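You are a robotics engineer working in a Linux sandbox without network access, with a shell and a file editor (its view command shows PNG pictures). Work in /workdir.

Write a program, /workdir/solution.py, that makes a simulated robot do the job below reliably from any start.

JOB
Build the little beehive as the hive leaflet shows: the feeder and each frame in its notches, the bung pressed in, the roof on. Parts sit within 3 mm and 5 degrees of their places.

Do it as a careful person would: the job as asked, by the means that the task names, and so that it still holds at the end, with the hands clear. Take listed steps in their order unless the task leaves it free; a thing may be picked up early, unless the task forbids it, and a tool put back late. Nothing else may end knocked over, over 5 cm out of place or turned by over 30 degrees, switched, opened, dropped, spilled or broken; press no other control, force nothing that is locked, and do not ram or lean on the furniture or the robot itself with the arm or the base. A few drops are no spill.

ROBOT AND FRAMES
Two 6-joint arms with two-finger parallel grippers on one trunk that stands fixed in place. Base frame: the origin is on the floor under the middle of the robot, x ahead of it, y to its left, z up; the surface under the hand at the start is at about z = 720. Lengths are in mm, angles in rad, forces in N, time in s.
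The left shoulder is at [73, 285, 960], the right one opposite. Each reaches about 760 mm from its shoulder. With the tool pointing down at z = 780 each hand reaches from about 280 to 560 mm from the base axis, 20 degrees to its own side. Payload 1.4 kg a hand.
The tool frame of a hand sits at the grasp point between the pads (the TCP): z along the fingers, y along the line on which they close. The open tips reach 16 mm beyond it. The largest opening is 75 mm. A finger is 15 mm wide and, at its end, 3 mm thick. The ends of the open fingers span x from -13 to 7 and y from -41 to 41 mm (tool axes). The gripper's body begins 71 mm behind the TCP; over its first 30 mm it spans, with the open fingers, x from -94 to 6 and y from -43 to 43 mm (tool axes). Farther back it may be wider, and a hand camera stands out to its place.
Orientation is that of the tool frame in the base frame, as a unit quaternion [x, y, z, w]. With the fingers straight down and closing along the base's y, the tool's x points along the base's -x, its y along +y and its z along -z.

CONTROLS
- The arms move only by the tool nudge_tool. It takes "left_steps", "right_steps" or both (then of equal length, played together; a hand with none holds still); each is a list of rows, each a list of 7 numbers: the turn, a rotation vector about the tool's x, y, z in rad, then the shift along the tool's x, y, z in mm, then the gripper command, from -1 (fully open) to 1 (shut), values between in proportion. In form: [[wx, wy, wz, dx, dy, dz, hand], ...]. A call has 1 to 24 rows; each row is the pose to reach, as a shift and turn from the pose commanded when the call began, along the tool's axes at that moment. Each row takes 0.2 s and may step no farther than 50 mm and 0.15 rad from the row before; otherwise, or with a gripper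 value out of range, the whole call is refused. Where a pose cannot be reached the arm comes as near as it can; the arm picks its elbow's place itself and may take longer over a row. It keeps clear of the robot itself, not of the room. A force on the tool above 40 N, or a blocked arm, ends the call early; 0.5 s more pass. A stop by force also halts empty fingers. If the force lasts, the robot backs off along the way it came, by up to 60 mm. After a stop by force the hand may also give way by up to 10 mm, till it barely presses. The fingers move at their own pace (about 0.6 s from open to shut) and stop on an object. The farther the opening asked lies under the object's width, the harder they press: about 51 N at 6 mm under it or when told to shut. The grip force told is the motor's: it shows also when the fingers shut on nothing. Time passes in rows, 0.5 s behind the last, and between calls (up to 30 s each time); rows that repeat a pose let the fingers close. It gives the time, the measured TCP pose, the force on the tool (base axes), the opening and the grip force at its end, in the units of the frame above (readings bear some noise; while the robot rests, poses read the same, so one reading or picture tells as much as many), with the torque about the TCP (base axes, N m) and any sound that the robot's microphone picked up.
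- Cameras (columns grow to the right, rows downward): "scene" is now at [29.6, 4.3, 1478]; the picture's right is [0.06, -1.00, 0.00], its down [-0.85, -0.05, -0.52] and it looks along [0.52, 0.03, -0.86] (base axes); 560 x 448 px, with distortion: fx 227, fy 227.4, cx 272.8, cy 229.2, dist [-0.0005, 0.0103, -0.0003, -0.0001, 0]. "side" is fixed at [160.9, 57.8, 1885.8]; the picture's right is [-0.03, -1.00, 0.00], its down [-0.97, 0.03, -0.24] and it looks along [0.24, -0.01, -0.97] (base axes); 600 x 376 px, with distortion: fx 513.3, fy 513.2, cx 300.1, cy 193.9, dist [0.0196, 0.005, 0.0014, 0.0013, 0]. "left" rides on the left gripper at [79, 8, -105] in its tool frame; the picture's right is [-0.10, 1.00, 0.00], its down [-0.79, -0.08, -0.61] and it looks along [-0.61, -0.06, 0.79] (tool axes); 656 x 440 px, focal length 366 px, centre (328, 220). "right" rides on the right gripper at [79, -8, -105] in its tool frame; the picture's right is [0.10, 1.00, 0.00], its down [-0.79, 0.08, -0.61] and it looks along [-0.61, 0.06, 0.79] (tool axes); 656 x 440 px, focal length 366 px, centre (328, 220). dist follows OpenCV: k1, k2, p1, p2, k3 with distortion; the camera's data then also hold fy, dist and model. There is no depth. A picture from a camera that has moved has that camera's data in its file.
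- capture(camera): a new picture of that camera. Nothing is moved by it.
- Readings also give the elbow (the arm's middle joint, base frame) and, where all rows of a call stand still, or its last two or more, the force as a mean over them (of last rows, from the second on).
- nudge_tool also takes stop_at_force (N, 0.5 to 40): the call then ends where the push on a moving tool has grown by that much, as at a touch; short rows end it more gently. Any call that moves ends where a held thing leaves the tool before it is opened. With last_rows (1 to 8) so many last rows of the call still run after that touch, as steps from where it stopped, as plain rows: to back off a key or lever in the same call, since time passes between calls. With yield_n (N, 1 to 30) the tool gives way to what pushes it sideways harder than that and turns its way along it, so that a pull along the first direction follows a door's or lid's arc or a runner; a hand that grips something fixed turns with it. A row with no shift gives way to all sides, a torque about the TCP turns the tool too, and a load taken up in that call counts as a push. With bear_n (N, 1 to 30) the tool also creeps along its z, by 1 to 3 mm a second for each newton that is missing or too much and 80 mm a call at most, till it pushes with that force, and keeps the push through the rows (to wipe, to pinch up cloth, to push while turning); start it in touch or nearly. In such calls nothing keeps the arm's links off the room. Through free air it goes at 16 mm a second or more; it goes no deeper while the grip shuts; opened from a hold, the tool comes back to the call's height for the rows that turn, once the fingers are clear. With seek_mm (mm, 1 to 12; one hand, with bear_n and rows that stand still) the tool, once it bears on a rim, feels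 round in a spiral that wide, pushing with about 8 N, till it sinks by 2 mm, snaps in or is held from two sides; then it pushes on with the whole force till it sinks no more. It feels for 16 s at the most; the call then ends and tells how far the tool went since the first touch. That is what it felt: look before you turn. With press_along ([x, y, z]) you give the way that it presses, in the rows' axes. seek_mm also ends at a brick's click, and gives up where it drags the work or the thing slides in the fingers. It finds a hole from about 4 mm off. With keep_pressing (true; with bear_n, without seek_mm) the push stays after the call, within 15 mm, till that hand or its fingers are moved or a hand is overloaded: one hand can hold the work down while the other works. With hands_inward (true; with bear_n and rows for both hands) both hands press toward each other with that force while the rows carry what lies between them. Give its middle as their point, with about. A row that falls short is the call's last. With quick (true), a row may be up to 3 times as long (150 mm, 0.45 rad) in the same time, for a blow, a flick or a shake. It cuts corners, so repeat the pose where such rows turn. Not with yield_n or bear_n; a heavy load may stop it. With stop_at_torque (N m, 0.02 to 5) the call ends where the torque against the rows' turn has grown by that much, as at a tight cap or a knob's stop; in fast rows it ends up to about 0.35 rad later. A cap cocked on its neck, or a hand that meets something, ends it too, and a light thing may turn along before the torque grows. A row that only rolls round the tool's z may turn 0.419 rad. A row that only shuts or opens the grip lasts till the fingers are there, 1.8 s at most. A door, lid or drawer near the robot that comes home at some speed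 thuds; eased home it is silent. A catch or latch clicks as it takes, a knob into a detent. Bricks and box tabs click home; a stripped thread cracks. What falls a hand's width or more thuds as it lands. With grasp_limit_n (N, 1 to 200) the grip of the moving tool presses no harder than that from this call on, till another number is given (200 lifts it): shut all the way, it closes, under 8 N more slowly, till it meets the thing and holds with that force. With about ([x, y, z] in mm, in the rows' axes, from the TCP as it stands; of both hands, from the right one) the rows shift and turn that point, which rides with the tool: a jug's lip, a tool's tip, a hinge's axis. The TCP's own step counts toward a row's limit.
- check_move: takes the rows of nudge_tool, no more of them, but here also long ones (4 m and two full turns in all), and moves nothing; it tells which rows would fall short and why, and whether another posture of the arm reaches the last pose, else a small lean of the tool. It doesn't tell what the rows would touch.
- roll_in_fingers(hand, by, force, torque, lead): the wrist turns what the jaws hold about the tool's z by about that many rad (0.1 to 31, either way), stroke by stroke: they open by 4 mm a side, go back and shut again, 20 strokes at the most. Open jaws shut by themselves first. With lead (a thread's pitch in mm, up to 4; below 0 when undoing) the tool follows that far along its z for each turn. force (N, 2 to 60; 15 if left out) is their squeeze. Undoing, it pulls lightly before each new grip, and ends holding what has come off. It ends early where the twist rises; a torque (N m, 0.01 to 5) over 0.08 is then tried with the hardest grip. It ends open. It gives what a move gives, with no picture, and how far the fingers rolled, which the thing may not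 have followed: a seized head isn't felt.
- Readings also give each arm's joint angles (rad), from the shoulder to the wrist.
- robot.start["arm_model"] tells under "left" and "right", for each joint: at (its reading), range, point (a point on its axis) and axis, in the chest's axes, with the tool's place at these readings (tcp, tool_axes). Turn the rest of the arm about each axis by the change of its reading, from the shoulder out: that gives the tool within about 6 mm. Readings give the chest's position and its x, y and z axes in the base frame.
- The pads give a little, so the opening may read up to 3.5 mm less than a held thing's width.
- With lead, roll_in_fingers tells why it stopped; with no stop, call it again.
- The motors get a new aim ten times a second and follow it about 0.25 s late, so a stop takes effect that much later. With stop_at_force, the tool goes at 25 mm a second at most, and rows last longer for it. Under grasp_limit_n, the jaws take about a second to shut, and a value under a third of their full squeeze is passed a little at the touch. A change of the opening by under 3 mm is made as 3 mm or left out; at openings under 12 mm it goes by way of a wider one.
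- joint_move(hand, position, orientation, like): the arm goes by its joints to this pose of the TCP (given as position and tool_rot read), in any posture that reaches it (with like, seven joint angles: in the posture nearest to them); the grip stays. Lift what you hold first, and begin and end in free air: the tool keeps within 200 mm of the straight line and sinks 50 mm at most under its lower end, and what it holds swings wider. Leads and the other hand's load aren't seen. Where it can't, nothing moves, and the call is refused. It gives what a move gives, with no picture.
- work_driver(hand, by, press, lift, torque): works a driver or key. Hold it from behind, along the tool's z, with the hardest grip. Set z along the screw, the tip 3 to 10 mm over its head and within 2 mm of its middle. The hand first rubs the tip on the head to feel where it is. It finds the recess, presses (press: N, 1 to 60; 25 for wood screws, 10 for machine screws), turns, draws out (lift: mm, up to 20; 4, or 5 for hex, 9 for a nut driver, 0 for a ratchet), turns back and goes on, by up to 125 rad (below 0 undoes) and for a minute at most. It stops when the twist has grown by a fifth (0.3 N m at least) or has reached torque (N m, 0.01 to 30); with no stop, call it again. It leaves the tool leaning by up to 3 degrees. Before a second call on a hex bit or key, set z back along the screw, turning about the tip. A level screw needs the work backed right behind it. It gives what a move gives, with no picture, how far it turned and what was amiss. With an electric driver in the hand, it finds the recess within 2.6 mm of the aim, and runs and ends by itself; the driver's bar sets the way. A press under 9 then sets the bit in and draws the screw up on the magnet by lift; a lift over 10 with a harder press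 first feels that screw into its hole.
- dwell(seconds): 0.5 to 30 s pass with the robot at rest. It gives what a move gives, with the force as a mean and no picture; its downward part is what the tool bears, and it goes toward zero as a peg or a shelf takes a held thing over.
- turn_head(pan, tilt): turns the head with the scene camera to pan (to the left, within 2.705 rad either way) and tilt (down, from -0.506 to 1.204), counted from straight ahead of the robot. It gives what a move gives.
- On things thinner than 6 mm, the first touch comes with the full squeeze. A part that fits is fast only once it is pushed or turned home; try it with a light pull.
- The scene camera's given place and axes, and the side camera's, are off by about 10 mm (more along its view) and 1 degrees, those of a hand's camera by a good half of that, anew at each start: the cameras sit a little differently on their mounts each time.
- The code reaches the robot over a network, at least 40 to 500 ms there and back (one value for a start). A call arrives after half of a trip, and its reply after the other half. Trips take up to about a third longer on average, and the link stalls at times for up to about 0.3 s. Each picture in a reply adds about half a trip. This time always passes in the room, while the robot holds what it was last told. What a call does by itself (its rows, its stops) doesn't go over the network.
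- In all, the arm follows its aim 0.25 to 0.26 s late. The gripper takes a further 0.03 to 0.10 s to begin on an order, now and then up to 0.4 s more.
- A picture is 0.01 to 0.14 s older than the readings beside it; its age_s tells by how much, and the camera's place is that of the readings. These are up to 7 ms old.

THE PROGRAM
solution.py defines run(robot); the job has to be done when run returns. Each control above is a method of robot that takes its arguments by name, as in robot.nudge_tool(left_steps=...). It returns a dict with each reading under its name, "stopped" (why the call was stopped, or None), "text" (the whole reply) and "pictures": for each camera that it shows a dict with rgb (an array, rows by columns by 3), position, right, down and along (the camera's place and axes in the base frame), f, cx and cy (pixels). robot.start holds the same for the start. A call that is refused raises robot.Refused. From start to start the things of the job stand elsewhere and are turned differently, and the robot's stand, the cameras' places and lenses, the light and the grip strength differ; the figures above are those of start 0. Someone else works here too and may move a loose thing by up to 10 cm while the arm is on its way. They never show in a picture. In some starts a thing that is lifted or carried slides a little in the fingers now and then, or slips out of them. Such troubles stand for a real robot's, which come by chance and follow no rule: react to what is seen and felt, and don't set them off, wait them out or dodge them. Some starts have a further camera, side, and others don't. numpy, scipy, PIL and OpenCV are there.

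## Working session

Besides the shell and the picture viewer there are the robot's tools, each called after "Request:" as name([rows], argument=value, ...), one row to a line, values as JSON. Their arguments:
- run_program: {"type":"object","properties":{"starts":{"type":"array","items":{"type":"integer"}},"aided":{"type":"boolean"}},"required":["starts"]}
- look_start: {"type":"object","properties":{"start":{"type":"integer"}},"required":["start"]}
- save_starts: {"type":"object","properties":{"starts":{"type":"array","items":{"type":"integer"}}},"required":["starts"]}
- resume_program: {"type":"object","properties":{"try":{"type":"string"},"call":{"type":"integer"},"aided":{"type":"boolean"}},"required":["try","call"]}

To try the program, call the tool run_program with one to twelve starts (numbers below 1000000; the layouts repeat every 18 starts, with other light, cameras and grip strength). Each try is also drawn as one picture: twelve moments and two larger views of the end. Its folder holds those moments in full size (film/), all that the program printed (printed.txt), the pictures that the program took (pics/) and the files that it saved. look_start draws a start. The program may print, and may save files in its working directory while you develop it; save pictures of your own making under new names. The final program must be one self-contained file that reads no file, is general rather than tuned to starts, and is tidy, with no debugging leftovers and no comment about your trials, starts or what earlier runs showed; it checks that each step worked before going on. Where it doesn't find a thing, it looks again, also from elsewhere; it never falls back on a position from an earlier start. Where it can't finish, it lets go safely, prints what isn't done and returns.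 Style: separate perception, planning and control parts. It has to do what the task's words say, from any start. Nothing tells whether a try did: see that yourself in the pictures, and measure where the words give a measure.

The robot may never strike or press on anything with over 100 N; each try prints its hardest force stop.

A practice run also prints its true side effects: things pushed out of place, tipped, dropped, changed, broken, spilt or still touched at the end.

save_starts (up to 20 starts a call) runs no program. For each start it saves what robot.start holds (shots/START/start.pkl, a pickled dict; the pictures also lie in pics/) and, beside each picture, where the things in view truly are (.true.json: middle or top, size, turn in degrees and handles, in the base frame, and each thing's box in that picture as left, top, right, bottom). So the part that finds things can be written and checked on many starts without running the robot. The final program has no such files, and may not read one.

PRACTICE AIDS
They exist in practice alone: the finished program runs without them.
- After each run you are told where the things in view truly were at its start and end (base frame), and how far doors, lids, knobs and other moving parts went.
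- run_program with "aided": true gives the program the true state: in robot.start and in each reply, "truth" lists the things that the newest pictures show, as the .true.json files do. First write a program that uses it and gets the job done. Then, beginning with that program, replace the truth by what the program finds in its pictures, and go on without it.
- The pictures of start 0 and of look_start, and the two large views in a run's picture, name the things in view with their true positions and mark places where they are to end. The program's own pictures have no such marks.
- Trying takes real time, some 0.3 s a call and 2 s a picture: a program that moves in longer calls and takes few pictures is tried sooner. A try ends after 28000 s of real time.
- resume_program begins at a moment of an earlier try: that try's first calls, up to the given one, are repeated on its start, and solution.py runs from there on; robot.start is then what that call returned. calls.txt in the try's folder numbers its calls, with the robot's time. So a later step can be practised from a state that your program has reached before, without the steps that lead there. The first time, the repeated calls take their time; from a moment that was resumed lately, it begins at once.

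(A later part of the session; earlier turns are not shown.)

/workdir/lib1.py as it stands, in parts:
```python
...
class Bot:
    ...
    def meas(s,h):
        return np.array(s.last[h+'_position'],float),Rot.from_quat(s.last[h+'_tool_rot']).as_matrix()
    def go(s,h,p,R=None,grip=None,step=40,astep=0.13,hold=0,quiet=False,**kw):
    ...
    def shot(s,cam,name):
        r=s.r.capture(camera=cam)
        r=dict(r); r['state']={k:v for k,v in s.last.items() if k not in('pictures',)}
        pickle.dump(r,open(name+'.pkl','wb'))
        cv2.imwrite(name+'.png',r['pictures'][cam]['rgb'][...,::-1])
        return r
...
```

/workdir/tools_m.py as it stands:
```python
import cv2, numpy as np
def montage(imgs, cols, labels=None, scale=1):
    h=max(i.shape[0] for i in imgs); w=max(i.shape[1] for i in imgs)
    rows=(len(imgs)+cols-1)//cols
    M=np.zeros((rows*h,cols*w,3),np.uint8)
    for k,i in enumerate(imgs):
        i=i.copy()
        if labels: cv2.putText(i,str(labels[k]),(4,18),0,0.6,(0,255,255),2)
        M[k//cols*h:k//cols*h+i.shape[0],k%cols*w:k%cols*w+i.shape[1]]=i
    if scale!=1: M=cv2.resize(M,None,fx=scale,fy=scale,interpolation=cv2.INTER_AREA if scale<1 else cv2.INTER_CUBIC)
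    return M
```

View /workdir/v/a.png

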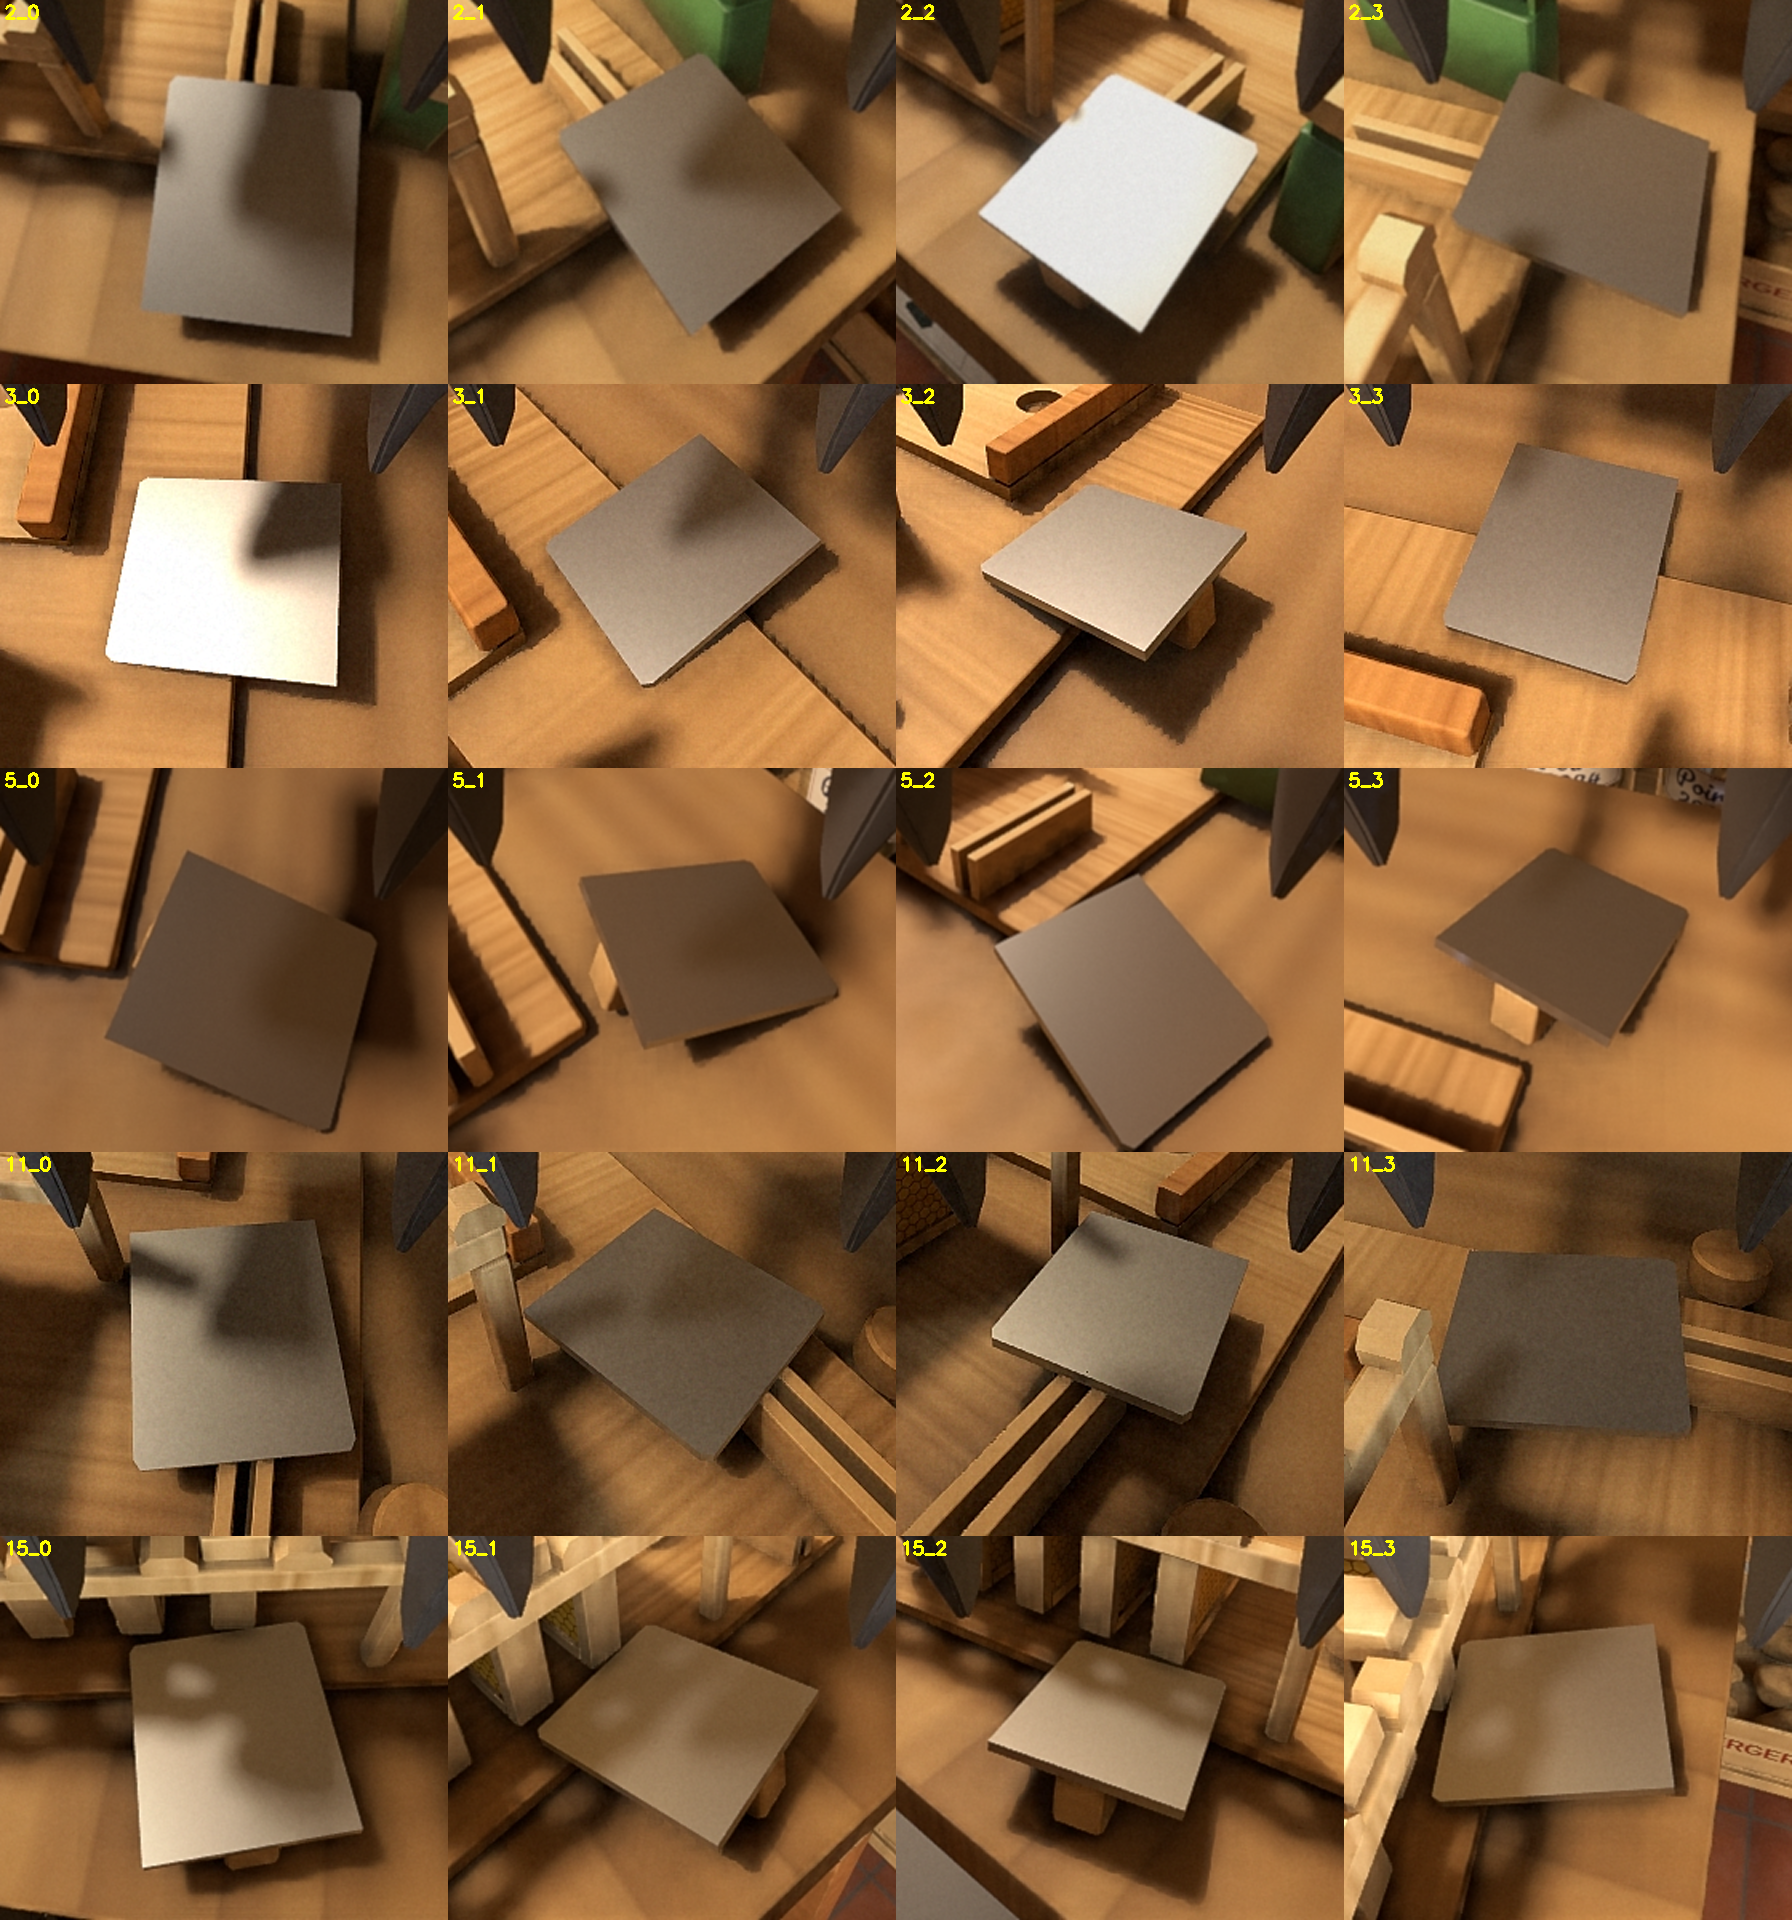

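View /workdir/v/b.png

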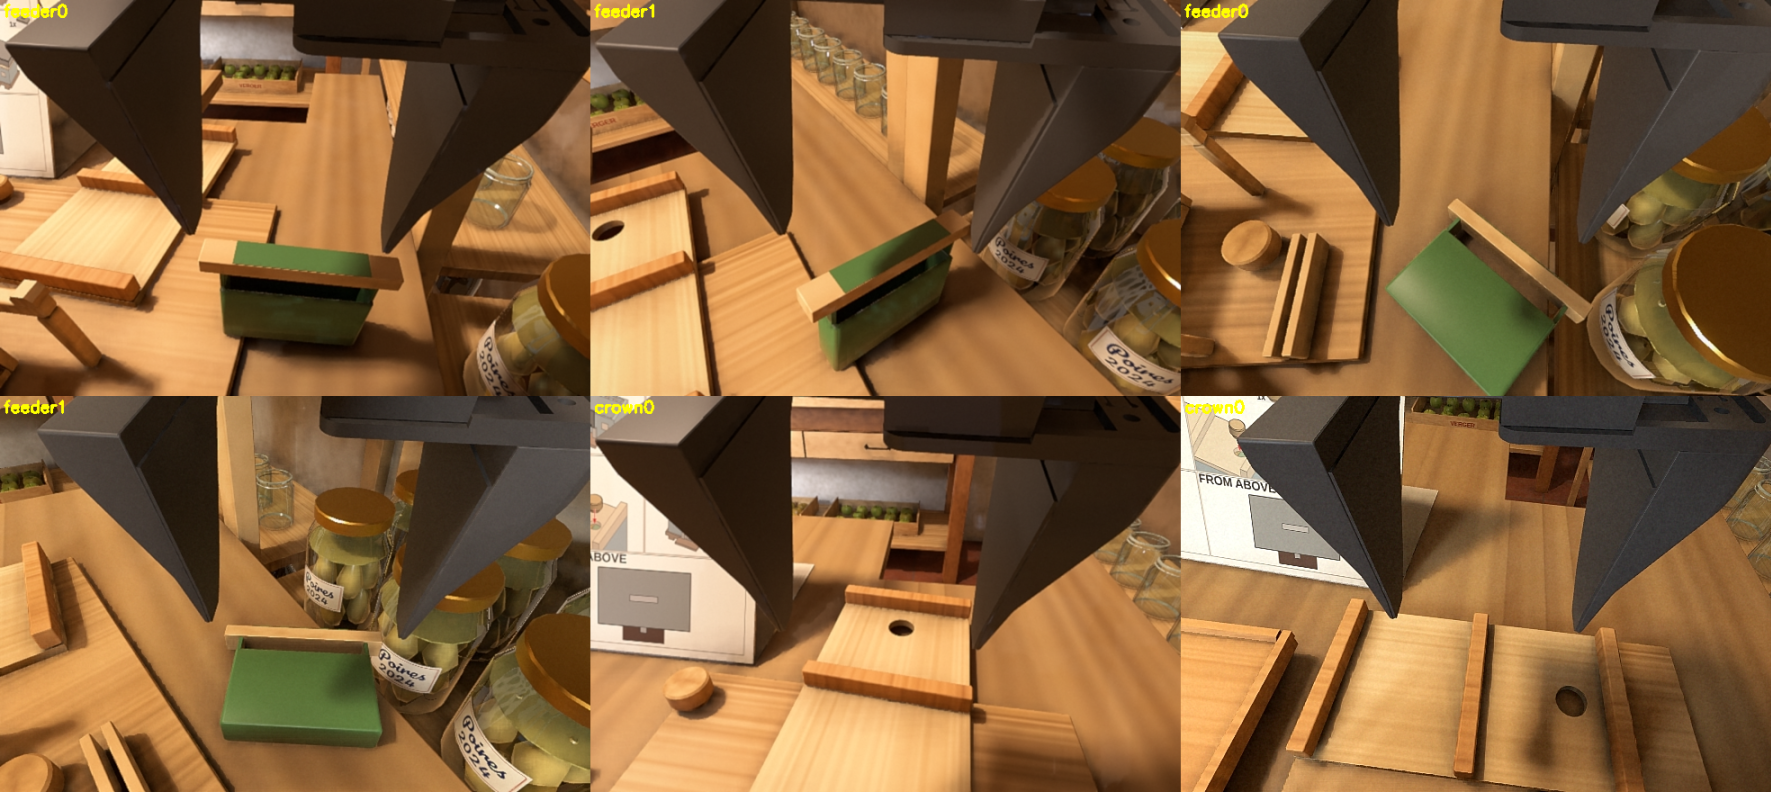

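```bash
cd /workdir; mkdir -p src; cat > src/a_geometry.py <<'E'
import itertools

import cv2
import numpy as np
from scipy.spatial import ConvexHull
from scipy.spatial.transform import Rotation

# ======================================================================================
# Geometry: poses are 4 x 4 matrices in mm, bodies are unions of convex solids
# ======================================================================================

UP = np.array([0.0, 0.0, 1.0])


def pose(position=(0, 0, 0), rotation=None):
    T = np.eye(4)
    T[:3, 3] = position
    if rotation is not None:
        T[:3, :3] = rotation
    return T


def turn(axis, degrees):
    return pose(rotation=Rotation.from_euler(axis, degrees, degrees=True).as_matrix())


def shift(x=0.0, y=0.0, z=0.0):
    return pose((x, y, z))


def inverse(T):
    out = np.zeros_like(T)
    out[..., :3, :3] = np.swapaxes(T[..., :3, :3], -1, -2)
    out[..., :3, 3] = -np.einsum("...ji,...j->...i", T[..., :3, :3], T[..., :3, 3])
    out[..., 3, 3] = 1
    return out


def apply(T, points):
    return points @ np.swapaxes(T[..., :3, :3], -1, -2) + (T[:3, 3] if T.ndim == 2 else T[..., None, :3, 3])


def from_twist(v):
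    """Pose from a shift (mm) and a rotation vector (rad)."""
    return pose(v[:3], cv2.Rodrigues(np.array(v[3:6], float))[0])


def to_twist(T):
    return np.r_[T[:3, 3], Rotation.from_matrix(T[:3, :3]).as_rotvec()]


def skew(v):
    return np.array([[0, -v[2], v[1]], [v[2], 0, -v[0]], [-v[1], v[0], 0]])


def adjoint(T):
    """Maps a small twist in T's own axes to the axes that T is given in."""
    R = T[:3, :3]
    return np.block([[R, skew(T[:3, 3]) @ R], [np.zeros((3, 3)), R]])


def unit(v):
    return v / (np.linalg.norm(v, axis=-1, keepdims=True) + 1e-12)


def yaw_of(T):
    return np.degrees(np.arctan2(T[1, 0] - T[0, 1], T[0, 0] + T[1, 1]))


def tilt_of(T):
    return np.degrees(np.arccos(np.clip(T[2, 2], -1, 1)))


def gap(A, B):
    """Distance (mm) and angle (degrees) between two poses."""
    v = to_twist(inverse(A) @ B)
    return np.linalg.norm(v[:3]), np.degrees(np.linalg.norm(v[3:]))


def blend(A, B, share):
    return A @ from_twist(to_twist(inverse(A) @ B) * share)


class Solid:
    """A convex solid. Its material tells which flush joints show as edges."""

    def __init__(self, corners, material="wood", smooth=False):
        hull = ConvexHull(np.array(corners, float))
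        self.corners = hull.points[hull.vertices]
        self.material, self.smooth = material, smooth
        _, first = np.unique(hull.equations.round(4) + 0.0, axis=0, return_index=True)
        self.planes = hull.equations[first]
        self.edges = []
        for a, (face, others) in enumerate(zip(hull.simplices, hull.neighbors)):
            for k, b in enumerate(others):
                normals = hull.equations[[a, b], :3]
                if a < b and normals[0] @ normals[1] < 0.9999:
                    self.edges.append((*hull.points[np.delete(face, k)], *normals))

    def depth(self, points):
        """Below zero inside; outside it is a lower bound of the distance."""
        return (points @ self.planes[:, :3].T + self.planes[:, 3]).max(-1)


def block(x, y, z, material="wood"):
    return Solid(list(itertools.product(x, y, z)), material)


def loft(*levels, material="wood"):
    """Hull of rectangles, each given as (x range, y range, z)."""
    return Solid([(a, b, z) for x, y, z in levels for a in x for b in y], material)


def lathe(*levels, material="wood", centre=(0, 0), sides=24):
    """Hull of circles, each given as (radius, z)."""
    angles = np.arange(sides) * 2 * np.pi / sides
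    ring = np.c_[np.cos(angles), np.sin(angles)]
    return Solid([(*(centre + r * c), z) for r, z in levels for c in ring], material, smooth=True)


def span(a, b, side=1):
    return sorted((a * side, b * side))


class Body:
    """A union of convex solids, with points sampled along its visible edges."""

    def __init__(self, solids, spacing=4.0, lines=()):
        self.solids = solids
        self.corners = np.vstack([s.corners for s in solids])
        self.low, self.high = self.corners.min(0), self.corners.max(0)
        self.middle = (self.low + self.high) / 2
        self.radius = np.linalg.norm(self.high - self.middle)
        self._sample_edges(spacing, lines)

    def depth(self, points):
        return np.min([s.depth(points) for s in self.solids], axis=0)

    def _sample_edges(self, spacing, lines):
        rows = []
        edges = [(*e, s.smooth) for s in self.solids for e in s.edges] + [(*l, False) for l in lines]
        for number, (a, b, n1, n2, smooth) in enumerate(edges):
            a, b = np.array(a, float), np.array(b, float)
            length = np.linalg.norm(b - a)
            count = max(1, round(length / spacing))
            outline_only = smooth and np.dot(n1, n2) > 0.9
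            if length > 1.5:
                for t in (np.arange(count) + 0.5) / count:
                    rows.append([*(a + t * (b - a)), *unit(b - a), *n1, *n2, outline_only, number,
                                 number >= len(edges) - len(lines)])
        rows = np.array(rows, float)
        rows = rows[np.sort(np.unique(rows[:, :3].round(1), axis=0, return_index=True)[1])]
        points, along, n1 = rows[:, :3], rows[:, 3:6], rows[:, 6:9]
        angles = (np.arange(24) + 0.5) * np.pi / 12
        ring = points[:, None] + 0.2 * (np.cos(angles)[:, None] * n1[:, None]
                                        + np.sin(angles)[:, None] * np.cross(along, n1)[:, None])
        inside = np.array([s.depth(ring) < 0 for s in self.solids])
        filled = inside.any(0).sum(1)
        materials = sum(inside[[s.material == m for s in self.solids]].any((0, 2)).astype(int)
                        for m in {s.material for s in self.solids})
        keep = (filled < 24) & ((filled != 12) | (materials > 1) | (rows[:, 12] > 0)) | (rows[:, 14] > 0)
        rows = rows[keep]
        self.points, self.along = rows[:, :3], rows[:, 3:6]
        self.normals = rows[:, 6:12].reshape(-1, 2, 3)
        self.outline_only, self.edge = rows[:, 12] > 0, rows[:, 13].astype(int)

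    def hides(self, points, eye, grow=-0.05, start=0.4):
        """Which of the points the body hides from the eye (all in the body's axes)."""
        rays = eye - points
        length = np.linalg.norm(rays, axis=1)
        rays = rays / length[:, None]
        hidden = np.zeros(len(points), bool)
        off = self.middle - points
        near = np.flatnonzero(np.linalg.norm(np.cross(off, rays), axis=1) < self.radius + grow + 1)
        points, rays, length = points[near], rays[near], length[near]
        for solid in self.solids:
            height = points @ solid.planes[:, :3].T + solid.planes[:, 3] - grow
            rate = rays @ solid.planes[:, :3].T
            t = -height / np.where(np.abs(rate) < 1e-9, 1e-9, rate)
            enter = np.where(rate < -1e-9, t, start).max(1)
            leave = np.where(rate >= -1e-9, t, np.inf).min(1)
            hidden[near] |= np.maximum(enter, start) < np.minimum(leave, length)
        return hidden

    def visible(self, eye):
        """Indices of the edge points seen from the eye, given in the body's axes."""
        facing = np.einsum("nkj,nj->nk", self.normals, eye - self.points) > 0
        index = np.flatnonzero(~self.outline_only | (facing[:, 0] != facing[:, 1]))
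        return index[~self.hides(self.points[index], eye)]
E
cat > dev.py <<'E'
import sys,pickle,glob,os
exec(open('/workdir/src/a_geometry.py').read())
from tools_m import montage
np.set_printoptions(precision=2,suppress=True,linewidth=170)
class Pic:
    def __init__(s,d):
        s.rgb=d['rgb']; s.f=d['f']; s.c=np.array([d['cx'],d['cy']])-0.5
        R=Rotation.from_matrix(np.array([d['right'],d['down'],d['along']]).T).as_matrix()
        s.T=pose(d['position'],R)
        L=np.log(s.rgb.astype(np.float32)+20); L=cv2.GaussianBlur(L,(0,0),0.7)
        s.G=np.dstack([cv2.Sobel(L,-1,1,0,ksize=1),cv2.Sobel(L,-1,0,1,ksize=1)])/2; s.L=L
    def proj(s,P): return P[...,:2]/P[...,2:]*s.f+s.c
def load(f):
    d=pickle.load(open(f,'rb')); cam=list(d['pictures'])[0]; p=Pic(d['pictures'][cam]); p.d=d; p.cam=cam; p.name=os.path.basename(f)[:-4]; return p
def profiles(pic,uv,n,r):
    k=np.arange(-r-.5,r+.51,0.5); t=np.c_[-n[:,1],n[:,0]]
    acc=0
    for o in (-2,-1,0,1,2):
        q=(uv[:,None]+k[None,:,None]*n[:,None]+o*t[:,None]).astype(np.float32)
        acc=acc+cv2.remap(pic.L,q[...,0],q[...,1],cv2.INTER_LINEAR,borderMode=cv2.BORDER_REPLICATE)
    acc/=5
    return k[1:-1],np.linalg.norm(acc[:,2:]-acc[:,:-2],axis=2)
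def samples(pic,body,T,mask=None):
    eye=inverse(T)[:3,3]; i=body.visible(eye); P=apply(T,body.points[i]); ok=P[:,2]>15
    i,P=i[ok],P[ok]; uv=pic.proj(P); d=pic.proj(P+body.along[i]@T[:3,:3].T*.1)-uv; d=unit(d)
    h,w=pic.rgb.shape[:2]; ok=(uv>3).all(1)&(uv<[w-4,h-4]).all(1)
    if mask is not None:
        ok[ok]=~mask[uv[ok,1].astype(int),uv[ok,0].astype(int)]
    return i[ok],P[ok],uv[ok],np.c_[-d[ok,1],d[ok,0]]
def peaks(k,g):
    m=(g[:,1:-1]>g[:,:-2])&(g[:,1:-1]>=g[:,2:])
    off=0.25*(g[:,:-2]-g[:,2:])/np.minimum(g[:,:-2]-2*g[:,1:-1]+g[:,2:],-1e-9)
    return k[1:-1]+np.clip(off,-.5,.5),np.where(m,g[:,1:-1],0)
def soft(pic,uv,n,sig):
    k,g=profiles(pic,uv,n,int(np.ceil(3*sig+1))); d,a=peaks(k,g)
    a=a*a/(a*a+0.04**2); w=a*np.exp(-d*d/(2*sig*sig)); W=w.sum(1)
    return (w*d).sum(1)/(W+1e-9),W/(W+0.2),w.max(1)
def jac(pic,P,n):
    a=np.c_[n,-(n*P[:,:2]).sum(1)/P[:,2]]*(pic.f/P[:,2:]); return a
def fit(pic,body,T,mask=None,sigs=(12,12,8,8,6,6,4,4,3,3,2,2,1.5,1.5,1,1,1,.8,.8)):
    for sig in sigs:
        i,P,uv,n=samples(pic,body,T,mask)
        if len(i)<8: return T,0
        e,w,q=soft(pic,uv,n,sig); a=jac(pic,P,n)@T[:3,:3]; J=np.c_[a,np.cross(body.points[i],a)]
        H=J.T@(J*w[:,None])+np.diag([1e-2]*3+[1e2]*3)*sig
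        T=T@from_twist(np.linalg.solve(H,J.T@(w*e))*(1.5 if sig>1.4 else 1))
    return T,q.mean()
def draw(pic,items,scale=2,mask=None,flip=True):
    im=cv2.resize(pic.rgb[...,::-1],None,fx=scale,fy=scale,interpolation=cv2.INTER_CUBIC)
    for body,T in items:
        i,P,uv,n=samples(pic,body,T,mask)
        for u in (uv+.5)*scale-.5: cv2.circle(im,tuple((u*16).astype(int)),int(16*.9),(255,0,255),-1,cv2.LINE_AA,4)
    return np.ascontiguousarray(im[::-1,::-1]) if flip else im
def rectify(pic,T,o,u,v,ur,vr,px=5,grid=10):
    """plane o+a*u+b*v in body axes; a to the right, b upward"""
    a=np.arange(ur[0],ur[1],1/px); b=np.arange(vr[1],vr[0],-1/px)
    P=np.array(o)+a[None,:,None]*np.array(u)+b[:,None,None]*np.array(v)
    q=pic.proj(apply(T,P.reshape(-1,3))).reshape(len(b),len(a),2).astype(np.float32)
    im=cv2.remap(pic.rgb[...,::-1],q[...,0],q[...,1],cv2.INTER_CUBIC)
    im=(255*(im/255.)**0.75).astype(np.uint8)
    for x in np.arange(np.ceil(ur[0]/grid)*grid,ur[1],grid):
        X=int(round((x-ur[0])*px)); cv2.putText(im,'%d'%x,(X-8,12),0,.4,(0,255,255),1)
        for y in np.arange(np.ceil(vr[0]/grid)*grid,vr[1],grid):
            Y=int(round((vr[1]-y)*px)); cv2.drawMarker(im,(X,Y),(0,0,255),cv2.MARKER_CROSS,5,1)
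    for y in np.arange(np.ceil(vr[0]/grid)*grid,vr[1],grid): cv2.putText(im,'%d'%y,(0,int((vr[1]-y)*px)+4),0,.4,(0,255,255),1)
    return im
def gmask(cam):
    m=np.zeros((440,656),np.uint8)
    if cam=='left': P=[[(25,0),(25,80),(75,150),(215,272),(235,272),(215,90),(310,88),(310,55),(398,55),(398,255),(420,258),(565,80),(500,0)]]
    else: P=[[(656-x,y) for x,y in [(10,0),(10,80),(65,150),(215,272),(232,272),(200,90),(310,88),(310,55),(400,55),(400,255),(425,258),(580,70),(520,0)]]]
    cv2.fillPoly(m,np.array(P),1); return cv2.dilate(m,np.ones((9,9),np.uint8))[::-1,::-1]>0
E
cat > m1.py <<'E'
from dev import *
S=[block((-66.5,66.5),span(110,122,s),(0,105)) for s in (1,-1)]+[block(span(60.5,66.5,s),(-110,110),(0,105)) for s in (1,-1)]+[block(span(50.5,60.5,s),(-110,110),(0,93)) for s in (1,-1)]
B=Body(S)
Tw=pose((399.5,395,730))@turn('z',-3)
I=[];out={}
for k in range(1,8):
    p=load(f'runs/005_start0/box{k}.pkl'); T0=inverse(p.T)@Tw
    best=max((fit(p,B,pose(o)@T0,gmask('left')) for o in [(0,0,0),(10,0,0),(-10,0,0),(0,10,0),(0,-10,0),(10,10,0),(-10,-10,0),(10,-10,0),(-10,10,0)]),key=lambda r:r[1])
    T=best[0]; out[k]=T
    e=to_twist(inverse(p.T)@Tw@inverse(T)); print(k,round(best[1],2),e[:3],np.degrees(e[3:]))
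    I.append(draw(p,[(B,T)],1,gmask('left')))
pickle.dump(out,open('v/boxT.pkl','wb'))
cv2.imwrite('v/a.png',montage(I[:6],3))
E
python3 m1.py
```

```text
1 0.55 [ -5.99   8.97 -10.67] [ 2.97 -1.17 -2.13]
2 0.49 [16.27 -2.82  1.5 ] [ 2.45 -4.37 -3.75]
3 0.73 [-12.49  -0.98  -6.71] [ 3.05 -0.4  -3.09]
4 0.46 [-29.97 -12.64  -2.59] [-0.02  4.94 -1.71]
5 0.63 [-2.6   7.37 -8.15] [ 2.04 -2.33 -4.35]
6 0.46 [ 9.26 26.74 -6.36] [ 6.33 -1.33  0.05]
7 0.62 [-4.26  2.37 -1.34] [-0.49 -1.87 -3.05]
```

View /workdir/v/a.png

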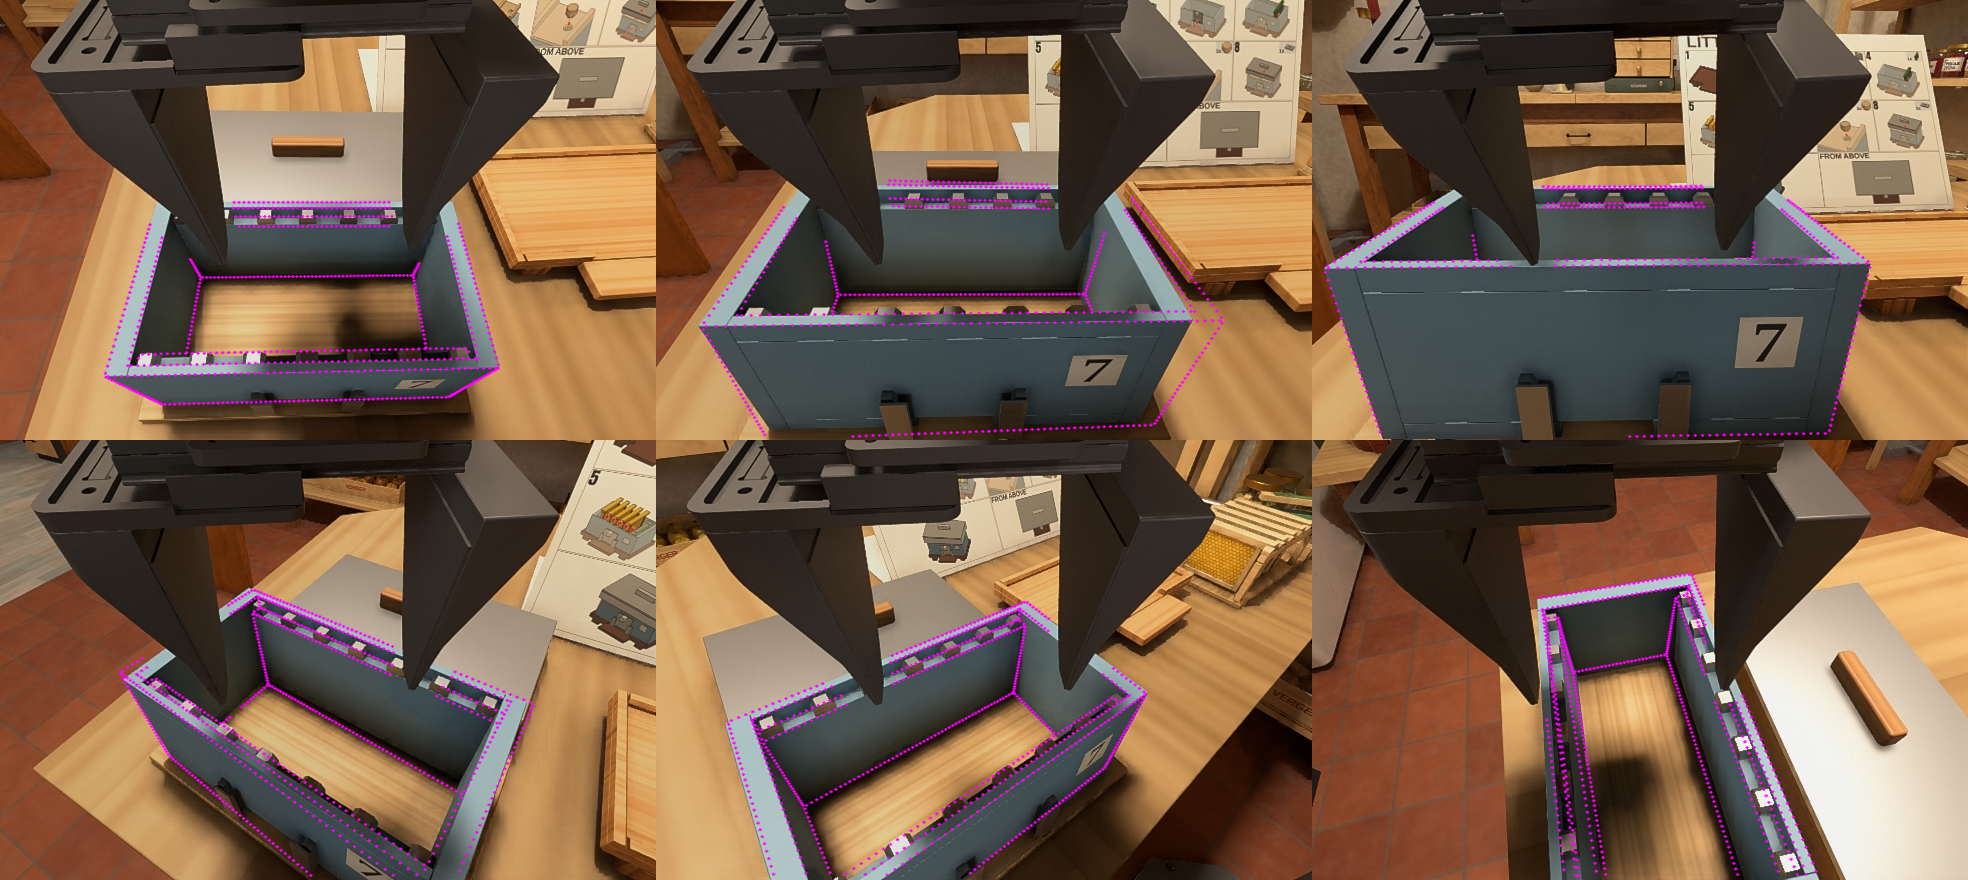

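```bash
cd /workdir; cat >> dev.py <<'E'
def all_edges(body): return np.array([(e[0],e[1]) for s in body.solids for e in s.edges]+[(l[0],l[1]) for l in getattr(body,'lines',[])],float)
def displacement(B0,B1):
    E=all_edges(B1); a=E[:,0]; d=E[:,1]-a; L=np.linalg.norm(d,axis=1); d=d/L[:,None]
    v=B0.points[:,None]-a[None]; t=np.clip((v*d).sum(2),0,L); r=t[...,None]*d-v
    c=np.linalg.norm(r,axis=2)+100*(np.abs(B0.along@d.T)<0.99)
    j=c.argmin(1); return r[np.arange(len(j)),j]*(c.min(1)<1)[:,None]
def shape_fit(build,par,free,views,sigs=(3,3,2,2,1.5,1.5,1,1,.8,.8),fixed_pose=False):
    par=dict(par); Ts=[v[1] for v in views]; m=len(free); N=m+6*len(views)
    for sig in sigs:
        B=build(**par); D=np.stack([displacement(B,build(**{**par,k:par[k]+.04}))/.04 for k in free],-1) if m else np.zeros((len(B.points),3,0))
        H=np.diag([0.3]*m+([1e-2]*3+[1e2]*3)*len(views))*sig; g=np.zeros(N); Q=[]
        if fixed_pose: H[m:,m:]*=1e8
        for v,((pic,_,mask),T) in enumerate(zip(views,Ts)):
            i,P,uv,n=samples(pic,B,T,mask); e,w,q=soft(pic,uv,n,sig); a=jac(pic,P,n)@T[:3,:3]
            J=np.zeros((len(i),N)); J[:,:m]=np.einsum('nj,njk->nk',a,D[i]); J[:,m+6*v:m+6*v+6]=np.c_[a,np.cross(B.points[i],a)]
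            H+=J.T@(J*w[:,None]); g+=J.T@(w*e); Q.append(q.mean())
        x=np.linalg.solve(H,g)*1.3
        for k,d in zip(free,x): par[k]+=d
        Ts=[T@from_twist(x[m+6*v:m+6*v+6]) for v,T in enumerate(Ts)]
    sd=np.sqrt(np.diag(np.linalg.inv(H)))[:m]
    print(' '.join(f'{k}={par[k]:.2f}({s:.2f})' for k,s in zip(free,sd)),'q',np.array(Q))
    return par,Ts
def multifit(p,B,T0,mask,r=8,n=12,ang=1.5,sigs=(6,6,4,4,3,3,2,2,1.5,1.5,1,1,1)):
    rng=np.random.default_rng(0)
    return max((fit(p,B,from_twist(np.r_[rng.normal(size=3)*r,0,0,0]*(k>0))@T0@from_twist(np.r_[0,0,0,rng.normal(size=3)*np.radians(ang)*(k>0)]),mask,sigs) for k in range(n)),key=lambda r:r[1])
E
cat > m1.py <<'E'
from dev import *
def box(hx=66.5,hy=122,H=105,iy=110,lx=60.5,ix=50.5,lz=93):
    return Body([block((-hx,hx),span(iy,hy,s),(0,H)) for s in (1,-1)]+[block(span(lx,hx,s),(-iy,iy),(0,H)) for s in (1,-1)]+[block(span(ix,lx,s),(-iy,iy),(0,lz)) for s in (1,-1)])
par=dict(hx=66.5,hy=122,H=105,iy=110,lx=60.5,ix=52,lz=93)
Tw=pose((399.5,395,730))@turn('z',-3); C=from_twist(np.r_[-5,7,-8,np.radians([2.5,-1.5,-3.2])])
V=[]
for k in range(1,8):
    p=load(f'runs/005_start0/box{k}.pkl'); T0=inverse(p.T@C)@Tw
    T,q=multifit(p,box(**par),T0,gmask('left')); V.append((p,T,gmask('left')))
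par,Ts=shape_fit(box,par,['hx','H','iy','lx','ix','lz'],V)
for (p,_,_),T in zip(V,Ts):
    e=to_twist(inverse(p.T)@Tw@inverse(T)); print(e[:3],np.degrees(e[3:]))
pickle.dump(Ts,open('v/boxT.pkl','wb'))
P=[v[0] for v in V]
a=rectify(P[2],Ts[2],(-66.5,0,0),(0,-1,0),(0,0,1),(-70,110),(0,110),5)
b=rectify(P[1],Ts[1],(-75.5,0,0),(0,-1,0),(0,0,1),(-70,110),(-10,100),5)
c=rectify(P[5],Ts[5],(0,0,103),(0,-1,0),(1,0,0),(-125,55),(20,75),5)
d=rectify(P[1],Ts[1],(54,0,0),(0,-1,0),(0,0,1),(-60,60),(75,115),7.5,5)
cv2.imwrite('v/a.png',np.vstack([montage([a,b],2),montage([c,d],2)]))
E
python3 m1.py
```

```text
hx=66.66(0.05) H=104.97(0.13) iy=108.54(0.05) lx=60.65(0.06) ix=52.68(0.05) lz=92.29(0.13) q [0.8  0.84 0.82 0.56 0.82 0.84 0.56]
[ -6.55   8.55 -10.32] [ 2.93 -1.07 -2.08]
[-9.77  3.97 -7.85] [ 3.31 -0.78 -2.62]
[-12.96  -0.92  -6.75] [ 3.1  -0.31 -3.1 ]
[-16.27 -23.86  -5.81] [-0.92 -0.97 -2.72]
[-4.3   3.92 -6.27] [ 1.3  -2.09 -3.88]
[-12.19   2.7  -10.8 ] [2.2  2.64 0.56]
[-16.61 -21.23 -14.23] [-2.5   0.05 -0.94]
```

View /workdir/v/a.png

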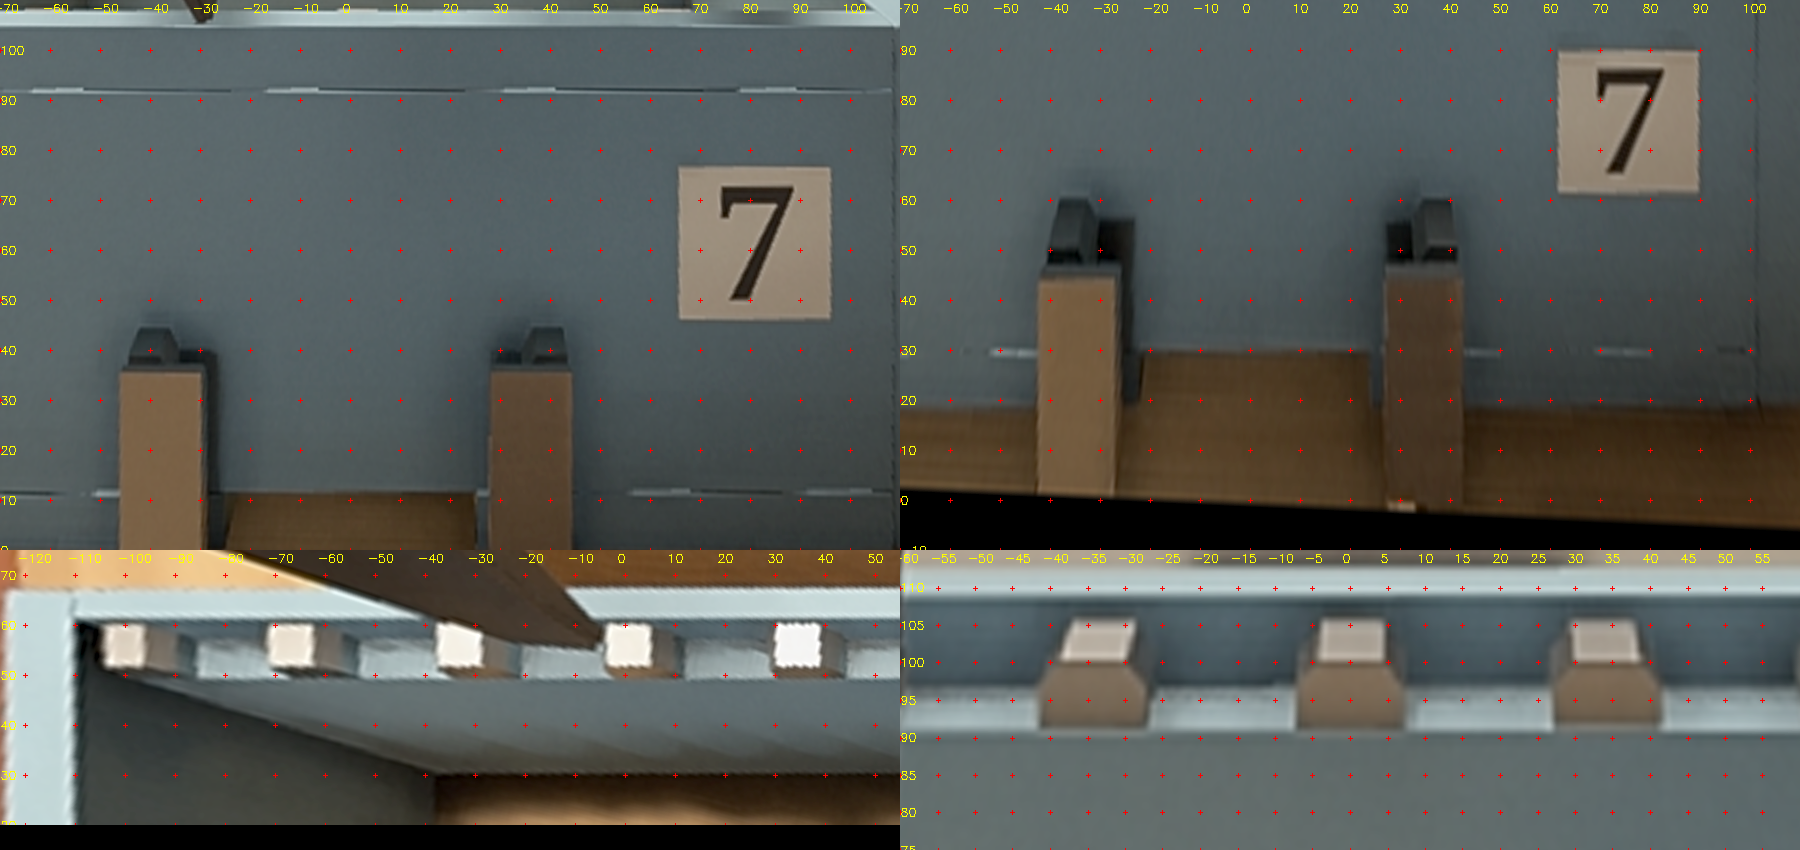

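```bash
cd /workdir; cat > m_box.py <<'E'
from dev import *
def box(hx=66.5,hy=122,H=105,iy=108,lx=60.5,ix=52.5,lz=92,tb=7.4,tt=4.3,tz=101,tv=97.5,tx=52.5,gi=34,go=44,gx=72.5,gz=45,gv=40,gc=2.5,fi=27,fx=75.5,fz=44,fv=40,fc=2,fo=44):
    S=[block((-hx,hx),span(iy,hy,s),(0,H)) for s in (1,-1)]+[block(span(lx,hx,s),(-iy,iy),(lz,H)) for s in (1,-1)]
    S+=[block((ix,hx),(-iy,iy),(0,lz)),block((-hx,-ix),(-iy,iy),(12,lz))]+[block((-hx,-ix),span(25,iy,s),(0,12)) for s in (1,-1)]
    for s in (1,-1):
        for k in range(-3,4):
            y=34*k; X=span(tx,lx,s); S.append(loft((X,(y-tb,y+tb),lz),(X,(y-tb,y+tb),tv),(X,(y-tt,y+tt),tz),material='tin'))
        X=(-gx,-hx); S.append(loft((X,span(gi,go,s),0),(X,span(gi,go,s),gv),(X,span(gi+gc,go-gc,s),gz),material='tin'))
        Y=span(fi,fo,s); S.append(loft(((-fx,-gx),Y,0),((-fx,-gx),Y,fv),((-fx,-gx-fc),Y,fz),material='tin'))
    S.append(block((-hx-.3,-hx),(-96,-66),(46.5,76.5),'paper'))
    return Body(S)
import inspect
def defaults(f): return {k:v.default for k,v in inspect.signature(f).parameters.items()}
if __name__=='__main__':
    par=defaults(box); Ts=pickle.load(open('v/boxT.pkl','rb')); V=[]
    Tw=pose((399.5,395,730))@turn('z',-3)
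    for k in range(1,8):
        p=load(f'runs/005_start0/box{k}.pkl')
        T,q=multifit(p,box(**par),Ts[k-1],gmask('left'),n=1 if k not in(4,7) else 40); V.append((p,T,gmask('left')))
    par,Ts=shape_fit(box,par,'hx H iy lx ix lz tb tt tz tv tx gi go gx gz gc fi fx fz fv fo'.split(),V)
    for (p,_,_),T in zip(V,Ts):
        e=to_twist(inverse(p.T)@Tw@inverse(T)); print(e[:3],np.degrees(e[3:]),p.d['state']['left_joint angles'])
    pickle.dump(Ts,open('v/boxT.pkl','wb'))
    B=box(**par)
    cv2.imwrite('v/a.png',montage([draw(V[k][0],[(B,Ts[k])],1.5,gmask('left')) for k in (3,6)],2))
E
python3 m_box.py
```

```text
hx=66.59(0.04) H=105.05(0.09) iy=108.42(0.05) lx=60.65(0.05) ix=52.66(0.04) lz=92.15(0.10) tb=7.15(0.05) tt=4.27(0.05) tz=101.36(0.11) tv=96.78(0.19) tx=52.57(0.05) gi=34.27(0.12) go=43.15(0.15) gx=71.99(0.10) gz=44.56(0.22) gc=1.18(0.21) fi=27.27(0.06) fx=74.30(0.10) fz=44.75(0.21) fv=38.84(0.64) fo=43.09(0.10) q [0.83 0.86 0.83 0.57 0.81 0.88 0.56]
[ -6.23   8.41 -10.17] [ 2.91 -1.11 -2.11] [-0.276, 0.326, 0.0, 1.538, 1.276, 1.573, -0.278]
[-10.13   4.11  -7.74] [ 3.34 -0.72 -2.6 ] [-0.356, -0.033, 0.0, 2.164, 0.689, 1.454, -0.339]
[-13.23  -0.73  -6.68] [ 3.14 -0.27 -3.06] [-0.447, -0.22, 0.0, 2.541, 0.262, 1.323, -0.375]
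[  1.37 -16.67 -11.68] [-0.6  -1.09 -2.64] [-0.244, 0.112, 0.0, 1.897, 0.965, 1.628, 0.363]
[-4.22  3.22 -5.98] [ 1.18 -2.1  -3.82] [-0.374, 0.19, 0.0, 1.803, 1.044, 1.426, -0.976]
[-12.48   2.45 -10.79] [2.17 2.7  0.58] [-0.323, 0.321, 0.0, 1.627, 1.192, 1.569, 1.073]
[ -3.8   -4.51 -17.74] [-1.16 -2.21 -2.97] [-0.234, 0.321, 0.0, 1.634, 1.19, 1.569, -1.452]
```

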